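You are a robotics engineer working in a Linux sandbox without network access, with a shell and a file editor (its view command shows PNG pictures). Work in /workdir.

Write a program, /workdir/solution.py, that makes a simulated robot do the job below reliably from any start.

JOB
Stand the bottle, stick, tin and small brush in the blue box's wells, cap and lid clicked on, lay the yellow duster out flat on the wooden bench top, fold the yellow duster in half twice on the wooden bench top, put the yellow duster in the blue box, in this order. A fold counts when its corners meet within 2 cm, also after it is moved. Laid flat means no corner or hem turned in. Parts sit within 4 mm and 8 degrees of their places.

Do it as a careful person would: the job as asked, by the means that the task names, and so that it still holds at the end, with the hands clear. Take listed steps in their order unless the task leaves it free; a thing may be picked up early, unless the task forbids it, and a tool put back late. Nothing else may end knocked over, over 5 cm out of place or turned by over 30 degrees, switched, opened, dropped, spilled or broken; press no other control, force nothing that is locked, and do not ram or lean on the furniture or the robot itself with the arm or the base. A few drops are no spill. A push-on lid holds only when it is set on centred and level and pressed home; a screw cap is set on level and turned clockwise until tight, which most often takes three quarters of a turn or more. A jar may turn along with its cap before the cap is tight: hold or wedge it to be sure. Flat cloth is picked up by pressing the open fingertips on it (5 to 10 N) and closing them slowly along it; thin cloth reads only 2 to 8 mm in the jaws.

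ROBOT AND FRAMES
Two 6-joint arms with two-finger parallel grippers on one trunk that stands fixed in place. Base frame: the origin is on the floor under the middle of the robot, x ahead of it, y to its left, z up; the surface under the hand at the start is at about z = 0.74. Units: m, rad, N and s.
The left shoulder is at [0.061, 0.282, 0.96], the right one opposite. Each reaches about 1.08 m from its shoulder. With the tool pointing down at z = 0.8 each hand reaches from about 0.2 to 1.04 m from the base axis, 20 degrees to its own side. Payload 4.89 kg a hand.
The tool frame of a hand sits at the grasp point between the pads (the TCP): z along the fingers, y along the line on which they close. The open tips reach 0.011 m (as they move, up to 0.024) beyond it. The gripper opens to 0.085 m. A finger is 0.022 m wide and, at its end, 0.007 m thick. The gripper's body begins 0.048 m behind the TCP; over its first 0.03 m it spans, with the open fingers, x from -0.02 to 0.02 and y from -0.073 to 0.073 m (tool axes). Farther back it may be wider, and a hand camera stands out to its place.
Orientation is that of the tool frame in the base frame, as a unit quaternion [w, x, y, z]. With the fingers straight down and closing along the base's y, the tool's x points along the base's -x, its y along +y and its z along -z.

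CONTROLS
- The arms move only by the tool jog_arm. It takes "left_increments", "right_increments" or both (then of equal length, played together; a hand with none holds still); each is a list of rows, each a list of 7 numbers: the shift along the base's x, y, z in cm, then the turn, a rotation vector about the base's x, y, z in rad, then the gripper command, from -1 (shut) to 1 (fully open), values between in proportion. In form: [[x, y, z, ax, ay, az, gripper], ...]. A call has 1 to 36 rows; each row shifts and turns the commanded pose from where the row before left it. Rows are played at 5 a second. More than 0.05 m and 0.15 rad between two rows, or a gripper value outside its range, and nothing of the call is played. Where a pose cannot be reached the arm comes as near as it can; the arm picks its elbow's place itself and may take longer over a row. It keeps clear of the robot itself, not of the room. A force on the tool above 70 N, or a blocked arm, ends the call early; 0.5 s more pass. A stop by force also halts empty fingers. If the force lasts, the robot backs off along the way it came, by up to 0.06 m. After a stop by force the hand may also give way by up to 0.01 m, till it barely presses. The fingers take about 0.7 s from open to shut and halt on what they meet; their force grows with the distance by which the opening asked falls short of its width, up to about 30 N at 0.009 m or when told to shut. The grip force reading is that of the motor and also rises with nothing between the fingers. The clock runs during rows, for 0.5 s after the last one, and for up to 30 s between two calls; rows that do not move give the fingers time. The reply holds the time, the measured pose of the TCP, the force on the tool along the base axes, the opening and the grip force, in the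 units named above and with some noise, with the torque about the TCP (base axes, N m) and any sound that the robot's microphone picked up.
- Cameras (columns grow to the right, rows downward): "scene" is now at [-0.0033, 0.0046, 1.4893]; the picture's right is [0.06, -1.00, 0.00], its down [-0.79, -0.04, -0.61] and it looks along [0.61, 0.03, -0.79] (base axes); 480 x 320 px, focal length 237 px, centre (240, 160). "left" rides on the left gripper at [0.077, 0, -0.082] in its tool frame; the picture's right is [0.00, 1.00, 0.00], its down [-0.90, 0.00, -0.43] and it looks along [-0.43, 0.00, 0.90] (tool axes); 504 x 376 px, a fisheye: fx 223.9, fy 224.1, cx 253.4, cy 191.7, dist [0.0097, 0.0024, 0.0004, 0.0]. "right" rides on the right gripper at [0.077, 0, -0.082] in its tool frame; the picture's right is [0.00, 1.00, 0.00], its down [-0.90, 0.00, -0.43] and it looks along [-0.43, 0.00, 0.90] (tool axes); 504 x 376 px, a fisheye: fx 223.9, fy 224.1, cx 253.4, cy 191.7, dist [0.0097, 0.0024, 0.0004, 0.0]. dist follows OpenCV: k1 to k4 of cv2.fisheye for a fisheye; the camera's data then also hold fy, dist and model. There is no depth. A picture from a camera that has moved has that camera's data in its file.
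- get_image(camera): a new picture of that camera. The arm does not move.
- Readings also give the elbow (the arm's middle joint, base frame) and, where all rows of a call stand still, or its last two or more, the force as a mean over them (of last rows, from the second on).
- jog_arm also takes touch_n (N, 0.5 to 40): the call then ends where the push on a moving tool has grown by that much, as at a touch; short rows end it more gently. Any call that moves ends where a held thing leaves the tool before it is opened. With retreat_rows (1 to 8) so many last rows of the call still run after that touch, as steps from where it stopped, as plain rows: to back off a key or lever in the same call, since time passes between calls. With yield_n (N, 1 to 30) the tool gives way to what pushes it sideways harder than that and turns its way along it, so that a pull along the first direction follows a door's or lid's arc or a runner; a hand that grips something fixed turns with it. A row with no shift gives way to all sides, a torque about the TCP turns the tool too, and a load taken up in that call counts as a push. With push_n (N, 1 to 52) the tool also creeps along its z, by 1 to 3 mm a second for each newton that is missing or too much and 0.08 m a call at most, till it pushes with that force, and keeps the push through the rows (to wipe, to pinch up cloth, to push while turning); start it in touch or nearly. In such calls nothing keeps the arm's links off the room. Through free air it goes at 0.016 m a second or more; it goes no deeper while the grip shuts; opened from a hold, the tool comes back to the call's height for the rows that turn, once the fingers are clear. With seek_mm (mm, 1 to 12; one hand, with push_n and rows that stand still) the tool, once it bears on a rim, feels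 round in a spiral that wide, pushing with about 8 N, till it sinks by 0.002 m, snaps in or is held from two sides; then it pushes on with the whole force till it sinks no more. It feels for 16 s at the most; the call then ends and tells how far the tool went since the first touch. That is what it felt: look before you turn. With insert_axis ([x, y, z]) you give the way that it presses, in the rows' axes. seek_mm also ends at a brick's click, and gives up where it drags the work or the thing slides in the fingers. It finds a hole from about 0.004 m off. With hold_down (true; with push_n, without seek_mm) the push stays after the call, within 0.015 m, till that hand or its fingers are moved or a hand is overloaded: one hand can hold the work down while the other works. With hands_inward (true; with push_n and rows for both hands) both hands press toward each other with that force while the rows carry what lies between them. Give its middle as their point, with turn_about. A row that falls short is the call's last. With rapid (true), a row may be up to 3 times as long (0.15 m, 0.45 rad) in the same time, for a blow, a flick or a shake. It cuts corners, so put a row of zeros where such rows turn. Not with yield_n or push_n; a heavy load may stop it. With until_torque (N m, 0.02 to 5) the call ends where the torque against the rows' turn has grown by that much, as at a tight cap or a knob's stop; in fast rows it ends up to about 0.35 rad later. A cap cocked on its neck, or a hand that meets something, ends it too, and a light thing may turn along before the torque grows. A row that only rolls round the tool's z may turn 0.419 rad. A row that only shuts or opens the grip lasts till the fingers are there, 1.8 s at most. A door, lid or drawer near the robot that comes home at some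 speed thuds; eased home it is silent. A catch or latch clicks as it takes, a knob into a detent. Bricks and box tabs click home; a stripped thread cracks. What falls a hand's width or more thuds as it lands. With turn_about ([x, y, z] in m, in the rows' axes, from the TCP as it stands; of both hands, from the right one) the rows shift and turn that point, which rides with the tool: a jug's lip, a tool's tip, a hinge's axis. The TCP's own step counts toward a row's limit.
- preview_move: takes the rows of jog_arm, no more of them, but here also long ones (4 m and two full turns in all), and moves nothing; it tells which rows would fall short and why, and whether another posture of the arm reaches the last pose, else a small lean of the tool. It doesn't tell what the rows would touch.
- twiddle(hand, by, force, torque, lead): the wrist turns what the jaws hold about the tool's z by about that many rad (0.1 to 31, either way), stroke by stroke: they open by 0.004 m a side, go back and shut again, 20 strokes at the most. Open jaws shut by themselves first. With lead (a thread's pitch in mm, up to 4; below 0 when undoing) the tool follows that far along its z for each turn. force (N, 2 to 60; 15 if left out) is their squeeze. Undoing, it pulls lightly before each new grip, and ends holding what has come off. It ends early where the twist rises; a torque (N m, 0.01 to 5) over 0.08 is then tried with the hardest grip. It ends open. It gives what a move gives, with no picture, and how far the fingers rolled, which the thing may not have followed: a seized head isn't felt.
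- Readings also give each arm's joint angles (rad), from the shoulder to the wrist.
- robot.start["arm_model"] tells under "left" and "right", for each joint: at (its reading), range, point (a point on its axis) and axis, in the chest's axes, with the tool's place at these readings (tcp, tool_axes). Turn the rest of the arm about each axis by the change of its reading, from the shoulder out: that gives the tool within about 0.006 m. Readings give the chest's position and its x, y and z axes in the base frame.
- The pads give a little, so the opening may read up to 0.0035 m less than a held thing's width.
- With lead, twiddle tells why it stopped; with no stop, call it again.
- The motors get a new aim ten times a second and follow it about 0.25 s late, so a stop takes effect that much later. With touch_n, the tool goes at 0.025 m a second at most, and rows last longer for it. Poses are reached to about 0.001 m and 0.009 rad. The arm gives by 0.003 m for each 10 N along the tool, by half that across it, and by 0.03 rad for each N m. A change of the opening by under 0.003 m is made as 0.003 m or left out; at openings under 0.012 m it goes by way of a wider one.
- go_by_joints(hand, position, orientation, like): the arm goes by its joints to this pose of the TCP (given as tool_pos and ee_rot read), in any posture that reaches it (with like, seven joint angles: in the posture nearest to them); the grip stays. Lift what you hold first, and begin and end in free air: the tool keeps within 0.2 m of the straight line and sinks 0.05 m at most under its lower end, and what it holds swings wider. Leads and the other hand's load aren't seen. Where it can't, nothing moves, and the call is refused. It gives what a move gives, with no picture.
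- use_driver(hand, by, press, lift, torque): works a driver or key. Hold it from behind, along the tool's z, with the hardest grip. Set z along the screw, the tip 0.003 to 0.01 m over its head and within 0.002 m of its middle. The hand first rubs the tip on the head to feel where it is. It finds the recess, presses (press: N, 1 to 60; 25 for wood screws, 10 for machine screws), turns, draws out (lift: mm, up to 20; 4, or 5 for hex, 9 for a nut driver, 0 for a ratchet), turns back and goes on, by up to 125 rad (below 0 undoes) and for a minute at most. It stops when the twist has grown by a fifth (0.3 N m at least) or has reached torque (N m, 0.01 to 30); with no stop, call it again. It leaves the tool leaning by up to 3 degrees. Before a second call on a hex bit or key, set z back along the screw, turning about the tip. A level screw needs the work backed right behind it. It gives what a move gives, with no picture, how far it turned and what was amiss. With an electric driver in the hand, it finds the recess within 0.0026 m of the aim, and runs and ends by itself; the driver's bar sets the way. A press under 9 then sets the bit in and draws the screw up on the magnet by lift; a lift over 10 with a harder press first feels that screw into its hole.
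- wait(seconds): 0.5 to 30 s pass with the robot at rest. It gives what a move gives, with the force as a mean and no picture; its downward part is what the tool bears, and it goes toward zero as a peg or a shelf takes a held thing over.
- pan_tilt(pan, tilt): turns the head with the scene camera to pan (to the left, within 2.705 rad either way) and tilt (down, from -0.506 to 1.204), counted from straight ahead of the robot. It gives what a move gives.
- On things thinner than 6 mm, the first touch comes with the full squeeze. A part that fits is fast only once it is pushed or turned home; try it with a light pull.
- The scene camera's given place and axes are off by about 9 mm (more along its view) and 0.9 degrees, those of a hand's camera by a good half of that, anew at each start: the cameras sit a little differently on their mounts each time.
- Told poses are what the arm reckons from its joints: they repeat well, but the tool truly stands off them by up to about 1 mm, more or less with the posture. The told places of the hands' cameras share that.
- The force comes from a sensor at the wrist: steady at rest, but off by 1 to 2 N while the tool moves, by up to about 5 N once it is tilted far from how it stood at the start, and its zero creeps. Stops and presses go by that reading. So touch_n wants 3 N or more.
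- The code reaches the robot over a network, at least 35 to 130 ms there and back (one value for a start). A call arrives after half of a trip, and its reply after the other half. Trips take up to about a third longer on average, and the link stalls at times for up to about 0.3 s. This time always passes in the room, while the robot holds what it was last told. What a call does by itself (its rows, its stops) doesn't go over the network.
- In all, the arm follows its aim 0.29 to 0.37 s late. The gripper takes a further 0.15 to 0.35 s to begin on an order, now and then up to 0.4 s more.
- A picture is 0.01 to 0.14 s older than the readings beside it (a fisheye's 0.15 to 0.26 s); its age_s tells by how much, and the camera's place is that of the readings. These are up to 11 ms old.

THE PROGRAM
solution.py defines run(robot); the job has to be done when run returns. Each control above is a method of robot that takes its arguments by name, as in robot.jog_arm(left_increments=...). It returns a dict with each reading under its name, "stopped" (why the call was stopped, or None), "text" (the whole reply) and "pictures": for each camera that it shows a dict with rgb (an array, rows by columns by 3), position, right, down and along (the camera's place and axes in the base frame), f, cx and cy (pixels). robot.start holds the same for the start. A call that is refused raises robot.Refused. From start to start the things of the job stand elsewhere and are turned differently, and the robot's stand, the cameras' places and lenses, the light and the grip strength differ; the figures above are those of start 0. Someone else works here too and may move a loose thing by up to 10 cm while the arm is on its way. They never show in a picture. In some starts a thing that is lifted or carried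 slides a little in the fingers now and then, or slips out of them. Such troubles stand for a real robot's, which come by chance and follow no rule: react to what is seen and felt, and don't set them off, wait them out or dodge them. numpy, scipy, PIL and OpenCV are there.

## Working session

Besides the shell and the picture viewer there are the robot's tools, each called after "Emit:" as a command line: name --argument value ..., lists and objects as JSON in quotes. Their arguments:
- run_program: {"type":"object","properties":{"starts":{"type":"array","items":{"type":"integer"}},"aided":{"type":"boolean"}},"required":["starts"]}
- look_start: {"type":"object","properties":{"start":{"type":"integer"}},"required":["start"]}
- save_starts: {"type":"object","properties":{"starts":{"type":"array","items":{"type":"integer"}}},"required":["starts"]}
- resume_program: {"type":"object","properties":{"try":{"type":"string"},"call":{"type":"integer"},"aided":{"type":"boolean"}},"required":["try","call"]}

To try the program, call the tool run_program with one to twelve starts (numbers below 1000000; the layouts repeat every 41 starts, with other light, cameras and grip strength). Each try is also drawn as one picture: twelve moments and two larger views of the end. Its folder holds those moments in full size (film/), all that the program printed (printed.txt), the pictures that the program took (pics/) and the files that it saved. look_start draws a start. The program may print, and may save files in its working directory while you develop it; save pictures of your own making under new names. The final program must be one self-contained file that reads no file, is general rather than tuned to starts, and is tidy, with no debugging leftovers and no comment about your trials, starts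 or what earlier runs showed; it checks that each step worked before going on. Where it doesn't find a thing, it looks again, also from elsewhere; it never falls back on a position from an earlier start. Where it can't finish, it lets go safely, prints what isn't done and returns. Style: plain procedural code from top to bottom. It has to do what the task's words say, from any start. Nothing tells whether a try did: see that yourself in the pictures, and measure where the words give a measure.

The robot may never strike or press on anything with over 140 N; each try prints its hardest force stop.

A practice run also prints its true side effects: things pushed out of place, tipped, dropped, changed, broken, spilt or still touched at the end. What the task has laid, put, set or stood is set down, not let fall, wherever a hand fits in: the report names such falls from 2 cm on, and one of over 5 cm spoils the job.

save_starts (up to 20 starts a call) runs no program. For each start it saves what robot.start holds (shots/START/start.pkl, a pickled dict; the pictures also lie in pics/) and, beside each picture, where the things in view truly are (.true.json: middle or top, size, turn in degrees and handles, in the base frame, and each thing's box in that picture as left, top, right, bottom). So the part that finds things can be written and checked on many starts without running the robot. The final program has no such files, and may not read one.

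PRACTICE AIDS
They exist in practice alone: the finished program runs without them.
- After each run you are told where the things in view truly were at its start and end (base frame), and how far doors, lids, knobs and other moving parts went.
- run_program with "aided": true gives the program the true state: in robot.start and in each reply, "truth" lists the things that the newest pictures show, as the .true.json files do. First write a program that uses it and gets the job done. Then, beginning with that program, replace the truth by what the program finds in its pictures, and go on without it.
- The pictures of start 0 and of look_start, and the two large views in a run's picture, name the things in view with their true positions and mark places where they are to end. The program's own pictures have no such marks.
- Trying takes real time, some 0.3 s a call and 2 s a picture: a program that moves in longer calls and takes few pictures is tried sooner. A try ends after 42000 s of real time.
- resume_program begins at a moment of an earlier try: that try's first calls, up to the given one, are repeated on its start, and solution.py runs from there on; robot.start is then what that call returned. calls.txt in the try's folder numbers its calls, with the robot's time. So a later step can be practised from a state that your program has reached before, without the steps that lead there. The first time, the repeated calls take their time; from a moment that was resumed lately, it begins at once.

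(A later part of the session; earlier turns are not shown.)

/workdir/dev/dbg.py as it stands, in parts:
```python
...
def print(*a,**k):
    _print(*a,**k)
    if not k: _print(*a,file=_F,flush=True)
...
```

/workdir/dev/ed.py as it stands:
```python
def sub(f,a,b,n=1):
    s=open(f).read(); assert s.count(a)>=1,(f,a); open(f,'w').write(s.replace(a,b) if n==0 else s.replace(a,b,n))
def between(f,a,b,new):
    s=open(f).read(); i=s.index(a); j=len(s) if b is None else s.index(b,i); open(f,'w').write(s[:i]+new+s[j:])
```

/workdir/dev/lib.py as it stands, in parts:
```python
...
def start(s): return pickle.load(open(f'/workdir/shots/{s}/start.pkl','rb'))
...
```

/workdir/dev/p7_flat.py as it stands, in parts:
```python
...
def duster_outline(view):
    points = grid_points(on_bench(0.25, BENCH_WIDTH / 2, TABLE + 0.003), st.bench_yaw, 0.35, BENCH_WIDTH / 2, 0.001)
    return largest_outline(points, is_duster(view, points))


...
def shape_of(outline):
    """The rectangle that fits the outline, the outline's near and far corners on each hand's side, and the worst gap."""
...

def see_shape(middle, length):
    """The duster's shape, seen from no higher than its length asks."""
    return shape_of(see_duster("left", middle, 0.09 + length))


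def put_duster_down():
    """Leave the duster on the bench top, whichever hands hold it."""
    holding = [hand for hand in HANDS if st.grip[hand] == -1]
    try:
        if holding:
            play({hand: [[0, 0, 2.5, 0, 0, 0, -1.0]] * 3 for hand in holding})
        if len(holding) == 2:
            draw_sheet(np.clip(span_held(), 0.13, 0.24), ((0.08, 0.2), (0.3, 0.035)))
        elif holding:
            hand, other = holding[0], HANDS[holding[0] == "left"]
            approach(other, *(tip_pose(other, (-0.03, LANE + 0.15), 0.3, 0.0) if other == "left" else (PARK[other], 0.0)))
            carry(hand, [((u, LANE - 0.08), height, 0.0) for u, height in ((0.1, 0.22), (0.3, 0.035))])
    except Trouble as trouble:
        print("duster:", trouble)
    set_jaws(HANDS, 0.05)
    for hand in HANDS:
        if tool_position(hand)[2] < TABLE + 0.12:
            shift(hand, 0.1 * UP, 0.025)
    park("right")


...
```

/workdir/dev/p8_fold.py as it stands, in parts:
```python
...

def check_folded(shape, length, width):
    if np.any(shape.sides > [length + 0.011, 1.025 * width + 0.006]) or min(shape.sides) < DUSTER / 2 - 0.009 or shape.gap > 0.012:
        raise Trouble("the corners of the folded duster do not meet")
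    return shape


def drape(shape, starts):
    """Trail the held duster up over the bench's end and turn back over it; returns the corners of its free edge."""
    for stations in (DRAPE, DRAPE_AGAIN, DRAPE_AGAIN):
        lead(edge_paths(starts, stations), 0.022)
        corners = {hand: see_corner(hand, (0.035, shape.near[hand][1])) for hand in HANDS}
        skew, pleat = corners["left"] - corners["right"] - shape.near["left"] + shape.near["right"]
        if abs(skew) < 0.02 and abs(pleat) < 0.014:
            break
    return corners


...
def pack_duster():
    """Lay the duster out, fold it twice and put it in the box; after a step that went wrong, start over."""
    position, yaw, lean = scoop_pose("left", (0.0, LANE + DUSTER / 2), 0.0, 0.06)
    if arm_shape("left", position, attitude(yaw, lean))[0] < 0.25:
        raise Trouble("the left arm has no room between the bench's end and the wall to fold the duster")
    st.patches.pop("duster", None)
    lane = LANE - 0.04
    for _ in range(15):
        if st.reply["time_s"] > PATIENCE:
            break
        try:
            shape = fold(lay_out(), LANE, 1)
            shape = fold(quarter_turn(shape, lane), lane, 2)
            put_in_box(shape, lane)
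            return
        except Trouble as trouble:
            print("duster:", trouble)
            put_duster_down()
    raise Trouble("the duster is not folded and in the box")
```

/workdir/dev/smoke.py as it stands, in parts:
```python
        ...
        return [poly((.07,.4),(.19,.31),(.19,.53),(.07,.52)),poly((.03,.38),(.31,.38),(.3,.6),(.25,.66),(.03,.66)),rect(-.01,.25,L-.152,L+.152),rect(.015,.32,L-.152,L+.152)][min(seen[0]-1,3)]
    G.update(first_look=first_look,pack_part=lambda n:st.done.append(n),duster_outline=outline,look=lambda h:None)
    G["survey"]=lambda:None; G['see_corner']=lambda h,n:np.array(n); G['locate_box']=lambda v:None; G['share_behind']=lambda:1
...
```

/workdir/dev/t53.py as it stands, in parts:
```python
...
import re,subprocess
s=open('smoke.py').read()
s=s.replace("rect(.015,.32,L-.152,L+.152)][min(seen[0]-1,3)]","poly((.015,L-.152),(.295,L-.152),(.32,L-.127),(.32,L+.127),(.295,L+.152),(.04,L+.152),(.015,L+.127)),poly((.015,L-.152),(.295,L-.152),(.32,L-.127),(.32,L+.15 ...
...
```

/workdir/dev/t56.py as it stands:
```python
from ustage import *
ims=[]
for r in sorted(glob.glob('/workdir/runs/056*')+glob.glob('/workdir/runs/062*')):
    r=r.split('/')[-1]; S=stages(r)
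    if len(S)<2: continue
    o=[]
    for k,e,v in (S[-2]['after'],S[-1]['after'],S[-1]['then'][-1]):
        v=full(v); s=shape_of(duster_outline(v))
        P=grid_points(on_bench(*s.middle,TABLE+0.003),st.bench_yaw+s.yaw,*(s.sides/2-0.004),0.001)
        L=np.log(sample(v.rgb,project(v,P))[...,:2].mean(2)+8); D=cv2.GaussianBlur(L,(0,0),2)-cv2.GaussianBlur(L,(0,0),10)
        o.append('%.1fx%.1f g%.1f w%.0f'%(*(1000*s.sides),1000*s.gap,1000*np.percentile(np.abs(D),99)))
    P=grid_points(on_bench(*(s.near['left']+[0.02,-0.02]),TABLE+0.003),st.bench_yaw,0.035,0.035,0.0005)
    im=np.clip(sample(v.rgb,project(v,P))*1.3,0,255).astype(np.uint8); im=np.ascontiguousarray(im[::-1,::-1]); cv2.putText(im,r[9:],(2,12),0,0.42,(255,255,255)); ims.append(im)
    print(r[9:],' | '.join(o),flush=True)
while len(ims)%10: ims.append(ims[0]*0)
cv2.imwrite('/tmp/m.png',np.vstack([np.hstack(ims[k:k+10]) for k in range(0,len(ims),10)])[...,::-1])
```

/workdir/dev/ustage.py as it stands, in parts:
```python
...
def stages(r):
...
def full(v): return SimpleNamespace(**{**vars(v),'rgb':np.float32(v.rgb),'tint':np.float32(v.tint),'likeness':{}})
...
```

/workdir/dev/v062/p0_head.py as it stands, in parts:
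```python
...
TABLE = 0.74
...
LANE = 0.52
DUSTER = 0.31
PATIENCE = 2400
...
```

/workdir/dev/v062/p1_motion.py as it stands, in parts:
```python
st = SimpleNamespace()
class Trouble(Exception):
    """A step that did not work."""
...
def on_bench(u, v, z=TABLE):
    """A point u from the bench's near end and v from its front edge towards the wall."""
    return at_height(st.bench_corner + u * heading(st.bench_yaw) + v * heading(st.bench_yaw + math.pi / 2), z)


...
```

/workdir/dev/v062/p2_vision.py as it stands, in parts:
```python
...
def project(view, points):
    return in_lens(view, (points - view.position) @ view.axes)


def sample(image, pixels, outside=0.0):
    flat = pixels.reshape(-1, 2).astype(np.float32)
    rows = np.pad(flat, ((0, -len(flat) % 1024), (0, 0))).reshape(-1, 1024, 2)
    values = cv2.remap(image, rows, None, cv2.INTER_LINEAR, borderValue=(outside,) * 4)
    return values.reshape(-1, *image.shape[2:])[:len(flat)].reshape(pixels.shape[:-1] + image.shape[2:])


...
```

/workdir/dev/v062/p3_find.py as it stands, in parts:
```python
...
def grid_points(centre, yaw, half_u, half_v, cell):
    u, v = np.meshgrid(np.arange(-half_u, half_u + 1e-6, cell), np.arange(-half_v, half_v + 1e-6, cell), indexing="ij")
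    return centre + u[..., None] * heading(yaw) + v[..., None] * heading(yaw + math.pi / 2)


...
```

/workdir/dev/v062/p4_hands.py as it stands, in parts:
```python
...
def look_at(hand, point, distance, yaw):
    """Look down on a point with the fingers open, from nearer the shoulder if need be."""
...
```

```bash
cd /workdir/dev; time python3 t56.py; for d in ../runs/062* ../runs/056*; do echo "$(basename $d) $(tail -1 $d/calls.txt | cut -c1-40) | $(grep -c . $d/printed.txt) $(cat $d/printed.txt | tr '\n' ';' | cut -c1-200)"; done
```

```text
44 156.9x314.2 g4.8 w82 | 160.2x157.8 g4.9 w54 | 156.2x158.0 g3.9 w47
45 156.0x314.3 g4.2 w50 | 157.9x159.8 g6.2 w65 | 154.3x157.7 g4.8 w66
46 154.0x316.3 g7.4 w55 | 162.6x157.2 g3.9 w67 | 156.8x155.8 g2.6 w63
48 156.0x316.9 g4.0 w34 | 162.0x159.8 g3.9 w44 | 158.8x158.1 g2.8 w46
49 155.8x316.2 g4.8 w36 | 160.1x160.0 g4.5 w51 | 155.5x157.1 g3.3 w51
50 156.1x314.6 g5.6 w66 | 160.2x158.8 g3.8 w55 | 155.9x158.1 g3.8 w55
51 156.0x315.4 g5.0 w55 | 162.1x159.8 g4.0 w61 | 159.8x156.4 g3.8 w53
52 156.2x315.2 g2.8 w47 | 161.1x159.5 g4.4 w61 | 157.7x157.1 g4.0 w48
53 155.1x316.6 g3.5 w45 | 159.8x159.2 g3.3 w34 | 155.1x157.4 g3.1 w42
54 155.1x314.6 g5.3 w58 | 162.0x160.4 g3.4 w36 | 158.4x157.2 g3.8 w37
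56 157.3x314.2 g5.7 w39 | 160.0x158.2 g4.4 w41 | 153.7x156.5 g2.7 w43
57 156.8x314.5 g3.6 w29 | 158.6x159.5 g4.7 w55 | 155.1x156.7 g5.3 w62
58 155.0x314.1 g4.4 w80 | 160.1x159.2 g3.4 w46 | 155.3x156.9 g3.2 w47
59 158.6x314.6 g9.8 w142 | 157.5x161.7 g6.4 w80 | 154.5x158.7 g3.1 w120
60 154.6x316.3 g4.8 w48 | 161.9x159.6 g5.2 w42 | 157.1x156.9 g2.6 w40
62 156.0x315.9 g4.5 w48 | 159.0x158.3 g4.1 w38 | 154.0x156.1 g2.7 w46
63 151.5x312.2 g10.1 w125 | 155.7x160.8 g6.3 w122 | 153.6x159.4 g6.4 w120
64 153.8x315.9 g6.0 w83 | 160.0x158.2 g3.2 w62 | 154.9x156.5 g3.1 w56
65 156.1x315.9 g6.3 w63 | 159.1x158.1 g5.9 w87 | 154.8x156.3 g3.3 w54
67 155.4x313.5 g8.4 w70 | 161.1x159.6 g3.7 w76 | 159.8x158.3 g3.3 w50
062_start56 528 1145.2 s jog_arm | 2 duster: the hands do not hold two neighbouring corners;duster: it slipped out of the fingers;
062_start57 374 689.0 s jog_arm | 0 
062_start58 488 954.6 s jog_arm | 2 stick: it slipped out of the fingers;stick: it slipped out of the fingers;
062_start59 503 1029.0 s jog_arm | 2 cap: the duster lay on the cap;duster: it slipped out of the fingers;
062_start60 993 2191.5 s jog_arm | 3 duster: the hands do not hold two neighbouring corners;duster: the corners of the folded duster do not meet;duster: the corners of the folded duster do not meet;
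062_start61 400 711.7 s jog_arm | 18 duster: it slipped out of the fingers;duster: it slipped out of the fingers;duster: the left hand cannot reach [0.81 0.   0.8 ];duster: the duster is not to be seen;duster: the duster is not to be see
062_start62 472 930.2 s jog_arm | 1 tin: the duster lay on the tin;
062_start63 555 1237.9 s jog_arm | 2 tin: the duster lay on the tin;brush: the brush is not where it was;
062_start64 583 1198.6 s jog_arm | 0 
062_start65 387 725.1 s jog_arm | 1 cap: the duster lay on the cap;
062_start66 179 285.2 s jog_arm | 2 Stopped, because the left arm has no room between the bench's end and the wall to fold the duster;Not in the box: folded duster;
062_start67 387 725.4 s jog_arm | 1 cap: the cap is not where it was;
056_start44 382 690.7 s jog_arm | 1 cap: the cap is not where it was;
056_start45 619 1359.8 s jog_arm | 2 cap: the duster lay on the cap;duster: it slipped out of the fingers;
056_start46 399 830.9 s jog_arm | 1 duster: the hands do not hold two neighbouring corners;
056_start47 474 837.3 s jog_arm | 12 stick: it slipped out of the fingers;cap: the duster lay on the cap;lid: it slipped out of the fingers;lid: the duster lay on the lid;lid: the duster lay on the lid;lid: the duster lay on the lid;lid:
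056_start48 489 949.7 s jog_arm | 4 tin: the duster lay on the tin;tin: it slipped out of the fingers;tin: the fingers met something on their way to the tin;lid: the lid is not where it was;
056_start49 417 785.8 s jog_arm | 1 cap: the duster lay on the cap;
056_start50 353 699.8 s jog_arm | 0 
056_start51 433 837.5 s jog_arm | 2 lid: it slipped out of the fingers;duster: the hands do not hold two neighbouring corners;
056_start52 561 1224.1 s jog_arm | 1 duster: the corners of the folded duster do not meet;
056_start53 440 880.9 s jog_arm | 2 cap: the duster lay on the cap;lid: it slipped out of the fingers;
056_start54 1270 2671.8 s jog_arm | 5 duster: the corners of the folded duster do not meet;duster: it slipped out of the fingers;duster: the hands do not hold two neighbouring corners;duster: it slipped out of the fingers;duster: the hand
056_start55 292 665.1 s jog_arm | 10 bottle: the bottle did not go in;bottle: the bottle did not go in;bottle: the left hand did not get to [ 0.19 -0.14  0.82];bottle: the part is not in the right hand;bottle: there is no way to take hol
real	0m7.207s
user	0m6.550s
sys	0m0.959s
```

```bash
cd /workdir/dev; cat > e70.py <<'EOF'
from ed import *
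between('p7_flat.py','def see_shape(middle, length):','def put_duster_down():','''def see_shape(middle, length):
    """The duster's shape, seen from no higher than its length asks, and how deeply creases shade it."""
    view = look_at("left", on_bench(*middle), 0.09 + length, st.bench_yaw)
    shape = shape_of(duster_outline(view))
    points = grid_points(on_bench(*shape.middle, TABLE + 0.003), st.bench_yaw + shape.yaw, *np.abs(shape.sides / 2 - 0.004), 0.001)
    light = np.log(sample(view.rgb, project(view, points))[..., :2].mean(2) + 8)
    shape.creases = np.percentile(np.abs(cv2.GaussianBlur(light, (0, 0), 2) - cv2.GaussianBlur(light, (0, 0), 10)), 99)
    return shape


''')
between('p8_fold.py','def check_folded(shape, length, width):','def drape(','''def check_folded(shape, length, width):
    """Refuse a fold of the wrong size and, while there is time for another, a rough one: less strictly each time."""
    if np.any(shape.sides > [length + 0.011, 1.025 * width + 0.006]) or min(shape.sides) < DUSTER / 2 - 0.009 or shape.gap > 0.012:
        raise Trouble("the corners of the folded duster do not meet")
    if max(shape.creases / 0.1, shape.gap / 0.009) > st.roughness and st.reply["time_s"] < PATIENCE - 800:
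        st.roughness += 0.2
        raise Trouble("the folded duster does not lie smooth")
    return shape


''')
sub('p8_fold.py','''    lane = LANE - 0.04
''','''    lane, st.roughness = LANE - 0.04, 1.0
''')
EOF
python3 e70.py; grep -n "def see_shape" -A9 p7_flat.py; grep -n "def check_folded" -A10 p8_fold.py; grep -n "def grid_points" -A8 p3_find.py p2_vision.py; grep -n "^def look_at" -A22 p4_hands.py;  grep -n "^def look(" -A22 p*.py
```

```text
277:def see_shape(middle, length):
278-    """The duster's shape, seen from no higher than its length asks, and how deeply creases shade it."""
279-    view = look_at("left", on_bench(*middle), 0.09 + length, st.bench_yaw)
280-    shape = shape_of(duster_outline(view))
281-    points = grid_points(on_bench(*shape.middle, TABLE + 0.003), st.bench_yaw + shape.yaw, *np.abs(shape.sides / 2 - 0.004), 0.001)
282-    light = np.log(sample(view.rgb, project(view, points))[..., :2].mean(2) + 8)
283-    shape.creases = np.percentile(np.abs(cv2.GaussianBlur(light, (0, 0), 2) - cv2.GaussianBlur(light, (0, 0), 10)), 99)
284-    return shape
285-
286-
85:def check_folded(shape, length, width):
86-    """Refuse a fold of the wrong size and, while there is time for another, a rough one: less strictly each time."""
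87-    if np.any(shape.sides > [length + 0.011, 1.025 * width + 0.006]) or min(shape.sides) < DUSTER / 2 - 0.009 or shape.gap > 0.012:
88-        raise Trouble("the corners of the folded duster do not meet")
89-    if max(shape.creases / 0.1, shape.gap / 0.009) > st.roughness and st.reply["time_s"] < PATIENCE - 800:
90-        st.roughness += 0.2
91-        raise Trouble("the folded duster does not lie smooth")
92-    return shape
93-
94-
95-def drape(shape, starts):
p3_find.py:33:def grid_points(centre, yaw, half_u, half_v, cell):
p3_find.py-34-    u, v = np.meshgrid(np.arange(-half_u, half_u + 1e-6, cell), np.arange(-half_v, half_v + 1e-6, cell), indexing="ij")
p3_find.py-35-    return centre + u[..., None] * heading(yaw) + v[..., None] * heading(yaw + math.pi / 2)
p3_find.py-36-
p3_find.py-37-
p3_find.py-38-def placed(points, places, yaws):
p3_find.py-39-    """The points of a thing, for each of its places and yaws."""
p3_find.py-40-    cos, sin = np.cos(yaws)[..., None], np.sin(yaws)[..., None]
p3_find.py-41-    x, y, z = points.T
109:def look_at(hand, point, distance, yaw):
110-    """Look down on a point with the fingers open, from nearer the shoulder if need be."""
111-    st.grip[hand] = 1.0
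112-    target, out = point + 0.03 * heading(yaw), heading(bearing(point - shoulder(hand)))
113-    for tilt in np.arange(0.0, 0.9, 0.05):
114-        position = target + distance * (math.cos(tilt) * UP - math.sin(tilt) * out)
115-        if can_reach(hand, position, yaw, tilt * out[:2]):
116-            approach(hand, position, yaw, tilt * out[:2])
117-            return look(hand)
118-    raise Trouble("the %s hand cannot look at %s" % (hand, np.round(point, 2)))
119-
120-
121-def patch_of(views, colour):
122-    """The places of the bench top that have this colour in every view that shows them."""
123-    points = bench_points(0.006).reshape(-1, 3) + 0.02 * UP
124-    values = np.array([sample(likeness(view, colour), project(view, points), np.nan) for view in views])
125-    return points[np.any(values > 0.4, 0) & ~np.any(values < 0.15, 0), :2]
126-
127-
128-def first_look():
129-    """Find the box and the bench top roughly, with the head's camera."""
130-    picture = st.robot.start["pictures"]["scene"]
131-    ahead = grid_points(np.array([0.7, 0.0, TABLE]), 0.0, 0.45, 0.5, 0.015)
p4_hands.py:104:def look(hand):
p4_hands.py-105-    play({hand: still_rows(hand, 1)})
p4_hands.py-106-    return add_tints(hand_view(hand, st.robot.get_image(camera=hand)["pictures"][hand]), bench_points(0.015))
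p4_hands.py-107-
p4_hands.py-108-
p4_hands.py-109-def look_at(hand, point, distance, yaw):
p4_hands.py-110-    """Look down on a point with the fingers open, from nearer the shoulder if need be."""
p4_hands.py-111-    st.grip[hand] = 1.0
p4_hands.py-112-    target, out = point + 0.03 * heading(yaw), heading(bearing(point - shoulder(hand)))
p4_hands.py-113-    for tilt in np.arange(0.0, 0.9, 0.05):
p4_hands.py-114-        position = target + distance * (math.cos(tilt) * UP - math.sin(tilt) * out)
p4_hands.py-115-        if can_reach(hand, position, yaw, tilt * out[:2]):
p4_hands.py-116-            approach(hand, position, yaw, tilt * out[:2])
p4_hands.py-117-            return look(hand)
p4_hands.py-118-    raise Trouble("the %s hand cannot look at %s" % (hand, np.round(point, 2)))
p4_hands.py-119-
p4_hands.py-120-
p4_hands.py-121-def patch_of(views, colour):
p4_hands.py-122-    """The places of the bench top that have this colour in every view that shows them."""
p4_hands.py-123-    points = bench_points(0.006).reshape(-1, 3) + 0.02 * UP
p4_hands.py-124-    values = np.array([sample(likeness(view, colour), project(view, points), np.nan) for view in views])
p4_hands.py-125-    return points[np.any(values > 0.4, 0) & ~np.any(values < 0.15, 0), :2]
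p4_hands.py-126-
```

```bash
cd /workdir/dev; cat > e71.py <<'EOF'
from ed import *
sub('p8_fold.py','st.roughness += 0.2','st.roughness += 0.15')
sub('smoke.py',"look=lambda h:None)","look=lambda h:G['make_view'](start['pictures']['left'],np.array([.5,0,30.]),np.diag([1.,-1,-1]),np.zeros(6)))")
EOF
python3 e71.py; ./build.sh; python3 smoke.py 0 39; wc -l ../solution.py
cat > t57.py <<'EOF'
# the built see_shape/check_folded on the recorded pictures
from ustage import *
import ulib
G=ulib.__dict__ if 'see_shape' in ulib.__dict__ else globals()
src=open('/workdir/solution.py').read(); H={'__name__':'s'}; exec(compile(src,'solution.py','exec'),H)
for r in sorted(glob.glob('/workdir/runs/056*')+glob.glob('/workdir/runs/062*')):
    r=r.split('/')[-1]; S=stages(r)
    if len(S)<2: continue
    for k in ('bench_corner','bench_yaw'): setattr(H['st'],k,getattr(st,k))
    H['st'].reply={'time_s':0}; o=[]
    for (k,e,v),w in zip((S[-2]['after'],S[-1]['after'],S[-1]['then'][-1]),(0.31,0.155,0.155)):
        H['look_at']=lambda *a:full(v); H['st'].roughness=1.0
        try: H['check_folded'](H['see_shape']((0,0),0.1),0.155,w); o.append('ok')
        except H['Trouble'] as t: o.append(str(t)[-12:])
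    print(r[9:],o)
EOF
python3 t57.py | grep -v "'ok', 'ok', 'ok'"
```

```text
1972 ../solution.py
  lean added left [-0.028  0.686  0.193] 0.05
0 ok, time 309
  lean added left [-0.028  0.686  0.193] 0.05
39 ok, time 310
1972 ../solution.py
59 ['t lie smooth', 'ok', 't lie smooth']
63 ['t lie smooth', 't lie smooth', 't lie smooth']
```

Emit:
run_program --starts '[68,69,70,71,72,73,74,75,76,77,78,79]'

```text
start 68: the program ran to its end; ended at 1022 s after 487 calls; force stops 0; side effects: none; picture: runs/064_start68/film.png
truly, at the start (base frame, m): cleaner bottle middle [0.552, 0.184, 0.79], turned -45.0 degrees; filler stick middle [0.783, -0.085, 0.769], turned 5.0 degrees; wax tin middle [0.888, 0.131, 0.759], turned -74.0 degrees; seam brush middle [0.89, -0.04, 0.757], turned 79.0 degrees; bottle cap middle [0.599, 0.234, 0.753], turned -142.0 degrees; tin lid middle [0.823, 0.041, 0.745], turned -63.0 degrees; yellow duster middle [0.702, 0.175, 0.757], its own corners [[0.724, 0.231, 0.75], [0.797, 0.217, 0.744], [0.629, 0.116, 0.741], [0.605, 0.178, 0.741]], 27% lying open; wooden bench top top [1.1, -0.272, 0.74], turned -45.0 degrees; blue box top [0.507, -0.012, 0.744], turned -45.0 degrees; green tray middle [0.672, -0.29, 0.752], turned -45.0 degrees; care kit box middle [0.534, -0.039, 0.756], turned -45.0 degrees
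truly, at the end (base frame, m): cleaner bottle middle [0.672, -0.062, 0.804], turned 15.0 degrees; filler stick middle [0.634, -0.098, 0.783], turned 94.0 degrees; wax tin middle [0.594, -0.136, 0.773], turned 85.0 degrees; seam brush middle [0.554, -0.179, 0.771], turned -45.0 degrees; bottle cap middle [0.672, -0.062, 0.846], turned -66.0 degrees; tin lid middle [0.594, -0.136, 0.79], turned -4.0 degrees; yellow duster middle [0.506, -0.009, 0.749], its own corners [[0.51, 0.096, 0.748], [0.51, 0.097, 0.749], [0.464, 0.012, 0.745], [0.504, 0.098, 0.749]], 24% lying open; wooden bench top top [1.1, -0.272, 0.74], turned -45.0 degrees; blue box top [0.507, -0.01, 0.744], turned -45.0 degrees; green tray middle [0.672, -0.29, 0.752], turned -45.0 degrees
tin: it slipped out of the fingers
duster: the hands do not hold two neighbouring corners
duster: it slipped out of the fingers

start 69: the program ran to its end; ended at 730 s after 388 calls; force stops 0; side effects: none; picture: runs/064_start69/film.png
truly, at the start (base frame, m): cleaner bottle middle [0.576, 0.193, 0.79], turned -136.0 degrees; filler stick middle [0.924, 0.166, 0.769], turned 163.0 degrees; wax tin middle [0.72, 0.019, 0.759], turned -18.0 degrees; seam brush middle [0.879, 0.0, 0.757], turned -172.0 degrees; bottle cap middle [0.624, 0.242, 0.753], turned 109.0 degrees; tin lid middle [0.763, -0.161, 0.745], turned -143.0 degrees; yellow duster middle [0.702, 0.175, 0.757], its own corners [[0.724, 0.231, 0.75], [0.797, 0.217, 0.744], [0.629, 0.116, 0.741], [0.605, 0.178, 0.741]], 26% lying open; wooden bench top top [1.1, -0.272, 0.74], turned -45.0 degrees; blue box top [0.507, -0.012, 0.744], turned -45.0 degrees; green tray middle [0.672, -0.29, 0.752], turned -45.0 degrees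; care kit box middle [0.534, -0.039, 0.756], turned -45.0 degrees
truly, at the end (base frame, m): cleaner bottle middle [0.669, -0.061, 0.804], turned -57.0 degrees; filler stick middle [0.632, -0.097, 0.783], turned -137.0 degrees; wax tin middle [0.593, -0.136, 0.773], turned 26.0 degrees; seam brush middle [0.55, -0.178, 0.771], turned 135.0 degrees; bottle cap middle [0.669, -0.061, 0.846], turned -177.0 degrees; tin lid middle [0.593, -0.136, 0.79], turned -115.0 degrees; yellow duster middle [0.504, -0.007, 0.747], its own corners [[0.506, 0.096, 0.747], [0.509, 0.098, 0.747], [0.505, 0.097, 0.745], [0.504, 0.098, 0.746]], 26% lying open; wooden bench top top [1.1, -0.272, 0.74], turned -45.0 degrees; blue box top [0.505, -0.01, 0.744], turned -45.0 degrees; green tray middle [0.672, -0.29, 0.752], turned -45.0 degrees

start 70: the program ran to its end; ended at 1038 s after 521 calls; force stops 0; side effects: none; picture: runs/064_start70/film.png
truly, at the start (base frame, m): cleaner bottle middle [0.582, 0.195, 0.79], turned -168.0 degrees; filler stick middle [0.858, 0.16, 0.769], turned -151.0 degrees; wax tin middle [0.639, 0.023, 0.759], turned -34.0 degrees; seam brush middle [0.761, 0.062, 0.757], turned -6.0 degrees; bottle cap middle [0.708, -0.152, 0.753], turned -94.0 degrees; tin lid middle [0.789, -0.063, 0.745], turned 122.0 degrees; yellow duster middle [0.666, 0.14, 0.758], its own corners [[0.689, 0.196, 0.75], [0.762, 0.181, 0.744], [0.593, 0.081, 0.741], [0.569, 0.142, 0.741]], 26% lying open; wooden bench top top [1.064, -0.307, 0.74], turned -45.0 degrees; blue box top [0.471, -0.047, 0.744], turned -45.0 degrees; green tray middle [0.636, -0.325, 0.752], turned -45.0 degrees; care kit box middle [0.499, -0.074, 0.756], turned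 -45.0 degrees
truly, at the end (base frame, m): cleaner bottle middle [0.632, -0.099, 0.804], turned -109.0 degrees; filler stick middle [0.594, -0.135, 0.783], turned -91.0 degrees; wax tin middle [0.555, -0.174, 0.773], turned 139.0 degrees; seam brush middle [0.512, -0.215, 0.771], turned -46.0 degrees; bottle cap middle [0.632, -0.099, 0.846], turned -65.0 degrees; tin lid middle [0.555, -0.174, 0.79], turned -164.0 degrees; yellow duster middle [0.469, -0.046, 0.747], its own corners [[0.477, 0.06, 0.747], [0.477, 0.058, 0.748], [0.47, 0.057, 0.748], [0.475, 0.06, 0.748]], 26% lying open; wooden bench top top [1.064, -0.307, 0.74], turned -45.0 degrees; blue box top [0.468, -0.046, 0.744], turned -46.0 degrees; green tray middle [0.636, -0.325, 0.752], turned -45.0 degrees
tin: it slipped out of the fingers
duster: it slipped out of the fingers

start 71: the program ran to its end; ended at 1021 s after 507 calls; force stops 0; side effects: none; picture: runs/064_start71/film.png
truly, at the start (base frame, m): cleaner bottle middle [0.555, 0.175, 0.79], turned -40.0 degrees; filler stick middle [0.494, 0.09, 0.769], turned -41.0 degrees; wax tin middle [0.889, -0.014, 0.759], turned 92.0 degrees; seam brush middle [0.788, 0.077, 0.757], turned 100.0 degrees; bottle cap middle [0.859, -0.178, 0.753], turned 28.0 degrees; tin lid middle [0.705, -0.229, 0.745], turned -52.0 degrees; yellow duster middle [0.631, 0.104, 0.757], its own corners [[0.654, 0.16, 0.75], [0.726, 0.146, 0.744], [0.559, 0.045, 0.741], [0.534, 0.107, 0.741]], 26% lying open; wooden bench top top [1.029, -0.343, 0.74], turned -45.0 degrees; blue box top [0.436, -0.082, 0.744], turned -45.0 degrees; green tray middle [0.601, -0.361, 0.752], turned -45.0 degrees; care kit box middle [0.463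, -0.11, 0.756], turned -45.0 degrees
truly, at the end (base frame, m): cleaner bottle middle [0.602, -0.132, 0.804], turned 37.0 degrees; filler stick middle [0.565, -0.167, 0.783], turned 35.0 degrees; wax tin middle [0.524, -0.205, 0.773], turned 145.0 degrees; seam brush middle [0.484, -0.25, 0.772], turned 135.0 degrees; bottle cap middle [0.602, -0.132, 0.846], turned 59.0 degrees; tin lid middle [0.524, -0.205, 0.79], turned -7.0 degrees; yellow duster middle [0.436, -0.081, 0.747], its own corners [[0.438, 0.023, 0.747], [0.439, 0.024, 0.746], [0.44, 0.025, 0.745], [0.441, 0.018, 0.757]], 26% lying open; wooden bench top top [1.029, -0.343, 0.74], turned -45.0 degrees; blue box top [0.437, -0.081, 0.744], turned -45.0 degrees; green tray middle [0.601, -0.361, 0.752], turned -45.0 degrees
duster: the jaws did not catch the duster's edge

start 72: the program ran to its end; ended at 2204 s after 1097 calls; force stops 0; side effects: none; picture: runs/064_start72/film.png
truly, at the start (base frame, m): cleaner bottle middle [0.539, 0.163, 0.79], turned -29.0 degrees; filler stick middle [0.692, -0.21, 0.769], turned -97.0 degrees; wax tin middle [0.596, -0.017, 0.759], turned -45.0 degrees; seam brush middle [0.872, -0.136, 0.757], turned -82.0 degrees; bottle cap middle [0.717, 0.012, 0.753], turned -118.0 degrees; tin lid middle [0.863, -0.005, 0.745], turned 107.0 degrees; yellow duster middle [0.631, 0.105, 0.758], its own corners [[0.654, 0.16, 0.75], [0.726, 0.146, 0.744], [0.559, 0.045, 0.741], [0.534, 0.107, 0.741]], 26% lying open; wooden bench top top [1.029, -0.343, 0.74], turned -45.0 degrees; blue box top [0.436, -0.082, 0.744], turned -45.0 degrees; green tray middle [0.601, -0.361, 0.752], turned -45.0 degrees; care kit box middle [0.463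, -0.11, 0.756], turned -45.0 degrees
truly, at the end (base frame, m): cleaner bottle middle [0.599, -0.133, 0.804], turned 50.0 degrees; filler stick middle [0.563, -0.168, 0.783], turned -37.0 degrees; wax tin middle [0.523, -0.208, 0.773], turned 90.0 degrees; seam brush middle [0.48, -0.25, 0.771], turned 135.0 degrees; bottle cap middle [0.599, -0.133, 0.846], turned -59.0 degrees; tin lid middle [0.523, -0.208, 0.79], turned 137.0 degrees; yellow duster middle [0.434, -0.079, 0.747], its own corners [[0.437, 0.025, 0.755], [0.438, 0.024, 0.746], [0.431, 0.024, 0.747], [0.436, 0.028, 0.745]], 26% lying open; wooden bench top top [1.029, -0.343, 0.74], turned -45.0 degrees; blue box top [0.434, -0.081, 0.744], turned -45.0 degrees; green tray middle [0.601, -0.361, 0.752], turned -45.0 degrees
duster: the folded duster does not lie smooth
duster: the fingers did not catch the duster
duster: the folded duster does not lie smooth
duster: the corners of the folded duster do not meet

start 73: the program ran to its end; ended at 1511 s after 722 calls; force stops 0; side effects: none; picture: runs/064_start73/film.png
truly, at the start (base frame, m): cleaner bottle middle [0.528, 0.125, 0.79], turned 125.0 degrees; filler stick middle [0.809, -0.014, 0.769], turned 104.0 degrees; wax tin middle [0.919, 0.035, 0.759], turned 154.0 degrees; seam brush middle [0.729, -0.137, 0.757], turned -137.0 degrees; bottle cap middle [0.589, 0.051, 0.753], turned -44.0 degrees; tin lid middle [0.663, 0.006, 0.745], turned -35.0 degrees; yellow duster middle [0.666, 0.14, 0.758], its own corners [[0.689, 0.196, 0.75], [0.762, 0.181, 0.744], [0.595, 0.082, 0.741], [0.569, 0.142, 0.741]], 26% lying open; wooden bench top top [1.064, -0.308, 0.74], turned -45.0 degrees; blue box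 top [0.471, -0.047, 0.744], turned -45.0 degrees; care kit box middle [0.499, -0.074, 0.756], turned -45.0 degrees; green tray middle [0.636, -0.325, 0.752], turned -45.0 degrees
truly, at the end (base frame, m): cleaner bottle middle [0.636, -0.096, 0.804], turned -174.0 degrees; filler stick middle [0.599, -0.131, 0.783], turned 164.0 degrees; wax tin middle [0.558, -0.17, 0.773], turned -125.0 degrees; seam brush middle [0.517, -0.214, 0.771], turned 134.0 degrees; bottle cap middle [0.636, -0.096, 0.846], turned -60.0 degrees; tin lid middle [0.558, -0.17, 0.79], turned 98.0 degrees; yellow duster middle [0.469, -0.048, 0.748], its own corners [[0.48, 0.058, 0.745], [0.48, 0.058, 0.746], [0.474, 0.055, 0.745], [0.462, 0.053, 0.748]], 26% lying open; wooden bench top top [1.064, -0.308, 0.74], turned -45.0 degrees; blue box top [0.471, -0.045, 0.744], turned -45.0 degrees; green tray middle [0.636, -0.325, 0.752], turned -45.0 degrees
cap: the duster lay on the cap
duster: it slipped out of the fingers

start 74: the program ran to its end; ended at 1451 s after 657 calls; force stops 0; side effects: none; picture: runs/064_start74/film.png
truly, at the start (base frame, m): cleaner bottle middle [0.567, 0.209, 0.79], turned 6.0 degrees; filler stick middle [1.001, 0.117, 0.769], turned -62.0 degrees; wax tin middle [0.792, 0.076, 0.759], turned -46.0 degrees; seam brush middle [0.947, 0.039, 0.757], turned 174.0 degrees; bottle cap middle [0.621, 0.089, 0.753], turned -46.0 degrees; tin lid middle [0.813, -0.11, 0.745], turned 137.0 degrees; yellow duster middle [0.702, 0.175, 0.758], its own corners [[0.724, 0.231, 0.75], [0.797, 0.217, 0.744], [0.63, 0.117, 0.741], [0.605, 0.177, 0.741]], 26% lying open; wooden bench top top [1.1, -0.272, 0.74], turned -45.0 degrees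; blue box top [0.507, -0.012, 0.744], turned -45.0 degrees; green tray middle [0.672, -0.29, 0.752], turned -45.0 degrees; care kit box middle [0.534, -0.039, 0.756], turned -45.0 degrees
truly, at the end (base frame, m): cleaner bottle middle [0.668, -0.063, 0.804], turned 82.0 degrees; filler stick middle [0.633, -0.099, 0.783], turned -1.0 degrees; wax tin middle [0.596, -0.137, 0.773], turned -10.0 degrees; seam brush middle [0.553, -0.181, 0.771], turned 135.0 degrees; bottle cap middle [0.668, -0.063, 0.846], turned 48.0 degrees; tin lid middle [0.596, -0.137, 0.79], turned 171.0 degrees; yellow duster middle [0.504, -0.013, 0.748], its own corners [[0.509, 0.089, 0.755], [0.506, 0.09, 0.746], [0.502, 0.091, 0.746], [0.507, 0.09, 0.746]], 26% lying open; wooden bench top top [1.1, -0.272, 0.74], turned -45.0 degrees; blue box top [0.505, -0.012, 0.744], turned -45.0 degrees; green tray middle [0.672, -0.29, 0.752], turned -45.0 degrees
tin: it slipped out of the fingers
cap: the duster lay on the cap
duster: it slipped out of the fingers
duster: it slipped out of the fingers

start 75: the program ran to its end; ended at 701 s after 362 calls; force stops 0; side effects: none; picture: runs/064_start75/film.png
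truly, at the start (base frame, m): cleaner bottle middle [0.554, 0.169, 0.79], turned -31.0 degrees; filler stick middle [0.974, 0.191, 0.769], turned 150.0 degrees; wax tin middle [0.689, 0.045, 0.759], turned -57.0 degrees; seam brush middle [0.843, 0.164, 0.757], turned 70.0 degrees; bottle cap middle [0.691, 0.306, 0.753], turned 52.0 degrees; tin lid middle [0.823, 0.028, 0.745], turned 9.0 degrees; yellow duster middle [0.702, 0.175, 0.757], its own corners [[0.724, 0.231, 0.75], [0.797, 0.217, 0.744], [0.629, 0.116, 0.741], [0.605, 0.178, 0.741]], 26% lying open; wooden bench top top [1.1, -0.272, 0.74], turned -45.0 degrees; blue box top [0.507, -0.012, 0.744], turned -45.0 degrees; care kit box middle [0.534, -0.039, 0.756], turned -45.0 degrees; green tray middle [0.672, -0.29, 0.752], turned -45.0 degrees
truly, at the end (base frame, m): cleaner bottle middle [0.668, -0.064, 0.804], turned 42.0 degrees; filler stick middle [0.63, -0.099, 0.783], turned -166.0 degrees; wax tin middle [0.591, -0.138, 0.773], turned 47.0 degrees; seam brush middle [0.548, -0.179, 0.771], turned -46.0 degrees; bottle cap middle [0.668, -0.064, 0.846], turned 154.0 degrees; tin lid middle [0.591, -0.138, 0.79], turned 66.0 degrees; yellow duster middle [0.505, -0.011, 0.747], its own corners [[0.509, 0.092, 0.746], [0.51, 0.094, 0.746], [0.515, 0.09, 0.749], [0.509, 0.095, 0.745]], 26% lying open; wooden bench top top [1.1, -0.272, 0.74], turned -45.0 degrees; blue box top [0.504, -0.01, 0.744], turned -46.0 degrees; green tray middle [0.672, -0.29, 0.752], turned -45.0 degrees

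start 76: the program ran to its end; ended at 1202 s after 575 calls; force stops 0; side effects: none; picture: runs/064_start76/film.png
truly, at the start (base frame, m): cleaner bottle middle [0.557, 0.164, 0.79], turned -53.0 degrees; filler stick middle [0.828, -0.103, 0.769], turned 76.0 degrees; wax tin middle [0.68, 0.047, 0.759], turned -40.0 degrees; seam brush middle [0.958, 0.072, 0.757], turned -86.0 degrees; bottle cap middle [0.627, 0.227, 0.753], turned 30.0 degrees; tin lid middle [0.775, -0.168, 0.745], turned 8.0 degrees; yellow duster middle [0.702, 0.175, 0.757], its own corners [[0.724, 0.231, 0.75], [0.797, 0.217, 0.744], [0.629, 0.116, 0.741], [0.605, 0.178, 0.741]], 27% lying open; wooden bench top top [1.1, -0.272, 0.74], turned -45.0 degrees; blue box top [0.507, -0.012, 0.744], turned -45.0 degrees; care kit box middle [0.534, -0.039, 0.756], turned -45.0 degrees; green tray middle [0.672, -0.29, 0.752], turned -45.0 degrees
truly, at the end (base frame, m): cleaner bottle middle [0.667, -0.062, 0.804], turned 8.0 degrees; filler stick middle [0.629, -0.099, 0.783], turned 105.0 degrees; wax tin middle [0.589, -0.137, 0.773], turned 101.0 degrees; seam brush middle [0.548, -0.178, 0.771], turned 135.0 degrees; bottle cap middle [0.667, -0.062, 0.846], turned 120.0 degrees; tin lid middle [0.589, -0.137, 0.79], turned 35.0 degrees; yellow duster middle [0.502, -0.009, 0.747], its own corners [[0.503, 0.097, 0.745], [0.513, 0.092, 0.758], [0.506, 0.099, 0.748], [0.506, 0.096, 0.746]], 26% lying open; wooden bench top top [1.1, -0.272, 0.74], turned -45.0 degrees; blue box top [0.503, -0.011, 0.744], turned -45.0 degrees; green tray middle [0.672, -0.29, 0.752], turned -45.0 degrees

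start 77: the program ran to its end; ended at 828 s after 437 calls; force stops 0; side effects: none; picture: runs/064_start77/film.png
truly, at the start (base frame, m): cleaner bottle middle [0.515, 0.153, 0.79], turned -47.0 degrees; filler stick middle [0.737, -0.007, 0.769], turned -167.0 degrees; wax tin middle [0.93, 0.095, 0.759], turned -81.0 degrees; seam brush middle [0.847, 0.035, 0.757], turned 122.0 degrees; bottle cap middle [0.546, 0.055, 0.753], turned -45.0 degrees; tin lid middle [0.754, -0.129, 0.745], turned -102.0 degrees; yellow duster middle [0.632, 0.104, 0.758], its own corners [[0.654, 0.16, 0.75], [0.726, 0.146, 0.745], [0.56, 0.043, 0.741], [0.535, 0.106, 0.741]], 26% lying open; wooden bench top top [1.029, -0.343, 0.74], turned -45.0 degrees; blue box top [0.436, -0.082, 0.744], turned -45.0 degrees; green tray middle [0.601, -0.361, 0.752], turned -45.0 degrees; care kit box middle [0.463, -0.11, 0.756], turned -45.0 degrees
truly, at the end (base frame, m): cleaner bottle middle [0.6, -0.133, 0.804], turned 13.0 degrees; filler stick middle [0.562, -0.169, 0.783], turned -91.0 degrees; wax tin middle [0.524, -0.207, 0.773], turned -21.0 degrees; seam brush middle [0.482, -0.251, 0.772], turned 135.0 degrees; bottle cap middle [0.6, -0.133, 0.846], turned 90.0 degrees; tin lid middle [0.524, -0.207, 0.79], turned -29.0 degrees; yellow duster middle [0.438, -0.082, 0.747], its own corners [[0.436, 0.024, 0.747], [0.442, 0.023, 0.745], [0.435, 0.023, 0.745], [0.438, 0.023, 0.746]], 27% lying open; wooden bench top top [1.029, -0.343, 0.74], turned -45.0 degrees; blue box top [0.435, -0.082, 0.744], turned -45.0 degrees; green tray middle [0.601, -0.361, 0.752], turned -45.0 degrees
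cap: the duster lay on the cap
duster: it slipped out of the fingers

start 78: the program ran to its end; ended at 659 s after 352 calls; force stops 0; side effects: none; picture: runs/064_start78/film.png
truly, at the start (base frame, m): cleaner bottle middle [0.773, 0.068, 0.79], turned -93.0 degrees; filler stick middle [0.865, -0.001, 0.769], turned -41.0 degrees; wax tin middle [0.808, 0.159, 0.759], turned -60.0 degrees; seam brush middle [0.937, 0.035, 0.757], turned 135.0 degrees; bottle cap middle [0.582, 0.13, 0.753], turned -44.0 degrees; tin lid middle [0.767, -0.203, 0.745], turned -119.0 degrees; yellow duster middle [0.702, 0.175, 0.757], its own corners [[0.724, 0.231, 0.75], [0.797, 0.217, 0.744], [0.629, 0.116, 0.741], [0.605, 0.178, 0.741]], 26% lying open; wooden bench top top [1.1, -0.272, 0.74], turned -45.0 degrees; blue box top [0.507, -0.012, 0.744], turned -45.0 degrees; care kit box middle [0.534, -0.039, 0.756], turned -45.0 degrees; green tray middle [0.672, -0.29, 0.752], turned -45.0 degrees
truly, at the end (base frame, m): cleaner bottle middle [0.671, -0.062, 0.804], turned -33.0 degrees; filler stick middle [0.634, -0.098, 0.783], turned 19.0 degrees; wax tin middle [0.594, -0.135, 0.773], turned 21.0 degrees; seam brush middle [0.554, -0.179, 0.772], turned 135.0 degrees; bottle cap middle [0.671, -0.062, 0.846], turned -14.0 degrees; tin lid middle [0.594, -0.135, 0.79], turned -74.0 degrees; yellow duster middle [0.506, -0.008, 0.747], its own corners [[0.512, 0.096, 0.75], [0.509, 0.097, 0.747], [0.506, 0.098, 0.746], [0.508, 0.098, 0.745]], 26% lying open; wooden bench top top [1.1, -0.272, 0.74], turned -45.0 degrees; blue box top [0.507, -0.01, 0.744], turned -45.0 degrees; green tray middle [0.672, -0.29, 0.752], turned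 -45.0 degrees

start 79: the program ran to its end; ended at 1509 s after 749 calls; force stops 0; side effects: none; picture: runs/064_start79/film.png
truly, at the start (base frame, m): cleaner bottle middle [0.489, 0.079, 0.79], turned -45.0 degrees; filler stick middle [0.736, -0.108, 0.769], turned -164.0 degrees; wax tin middle [0.896, 0.002, 0.759], turned 144.0 degrees; seam brush middle [0.754, 0.081, 0.757], turned -163.0 degrees; bottle cap middle [0.546, 0.055, 0.753], turned -45.0 degrees; tin lid middle [0.555, 0.175, 0.745], turned -157.0 degrees; yellow duster middle [0.632, 0.104, 0.758], its own corners [[0.654, 0.16, 0.75], [0.726, 0.146, 0.745], [0.56, 0.043, 0.741], [0.535, 0.107, 0.741]], 26% lying open; wooden bench top top [1.029, -0.343, 0.74], turned -45.0 degrees; blue box top [0.436, -0.082, 0.744], turned -45.0 degrees; green tray middle [0.601, -0.361, 0.752], turned -45.0 degrees; care kit box middle [0.463, -0.11, 0.756], turned -45.0 degrees
truly, at the end (base frame, m): cleaner bottle middle [0.599, -0.133, 0.804], turned 32.0 degrees; filler stick middle [0.563, -0.169, 0.783], turned -88.0 degrees; wax tin middle [0.525, -0.207, 0.773], turned -152.0 degrees; seam brush middle [0.481, -0.25, 0.771], turned 135.0 degrees; bottle cap middle [0.599, -0.133, 0.846], turned -15.0 degrees; tin lid middle [0.525, -0.207, 0.79], turned -98.0 degrees; yellow duster middle [0.436, -0.08, 0.747], its own corners [[0.44, 0.024, 0.745], [0.438, 0.025, 0.75], [0.44, 0.025, 0.75], [0.433, 0.024, 0.745]], 27% lying open; wooden bench top top [1.029, -0.343, 0.74], turned -45.0 degrees; blue box top [0.435, -0.082, 0.744], turned -45.0 degrees; green tray middle [0.601, -0.361, 0.752], turned -45.0 degrees
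cap: the duster lay on the cap
duster: no corner of the duster was found
duster: the folded duster does not lie smooth
```

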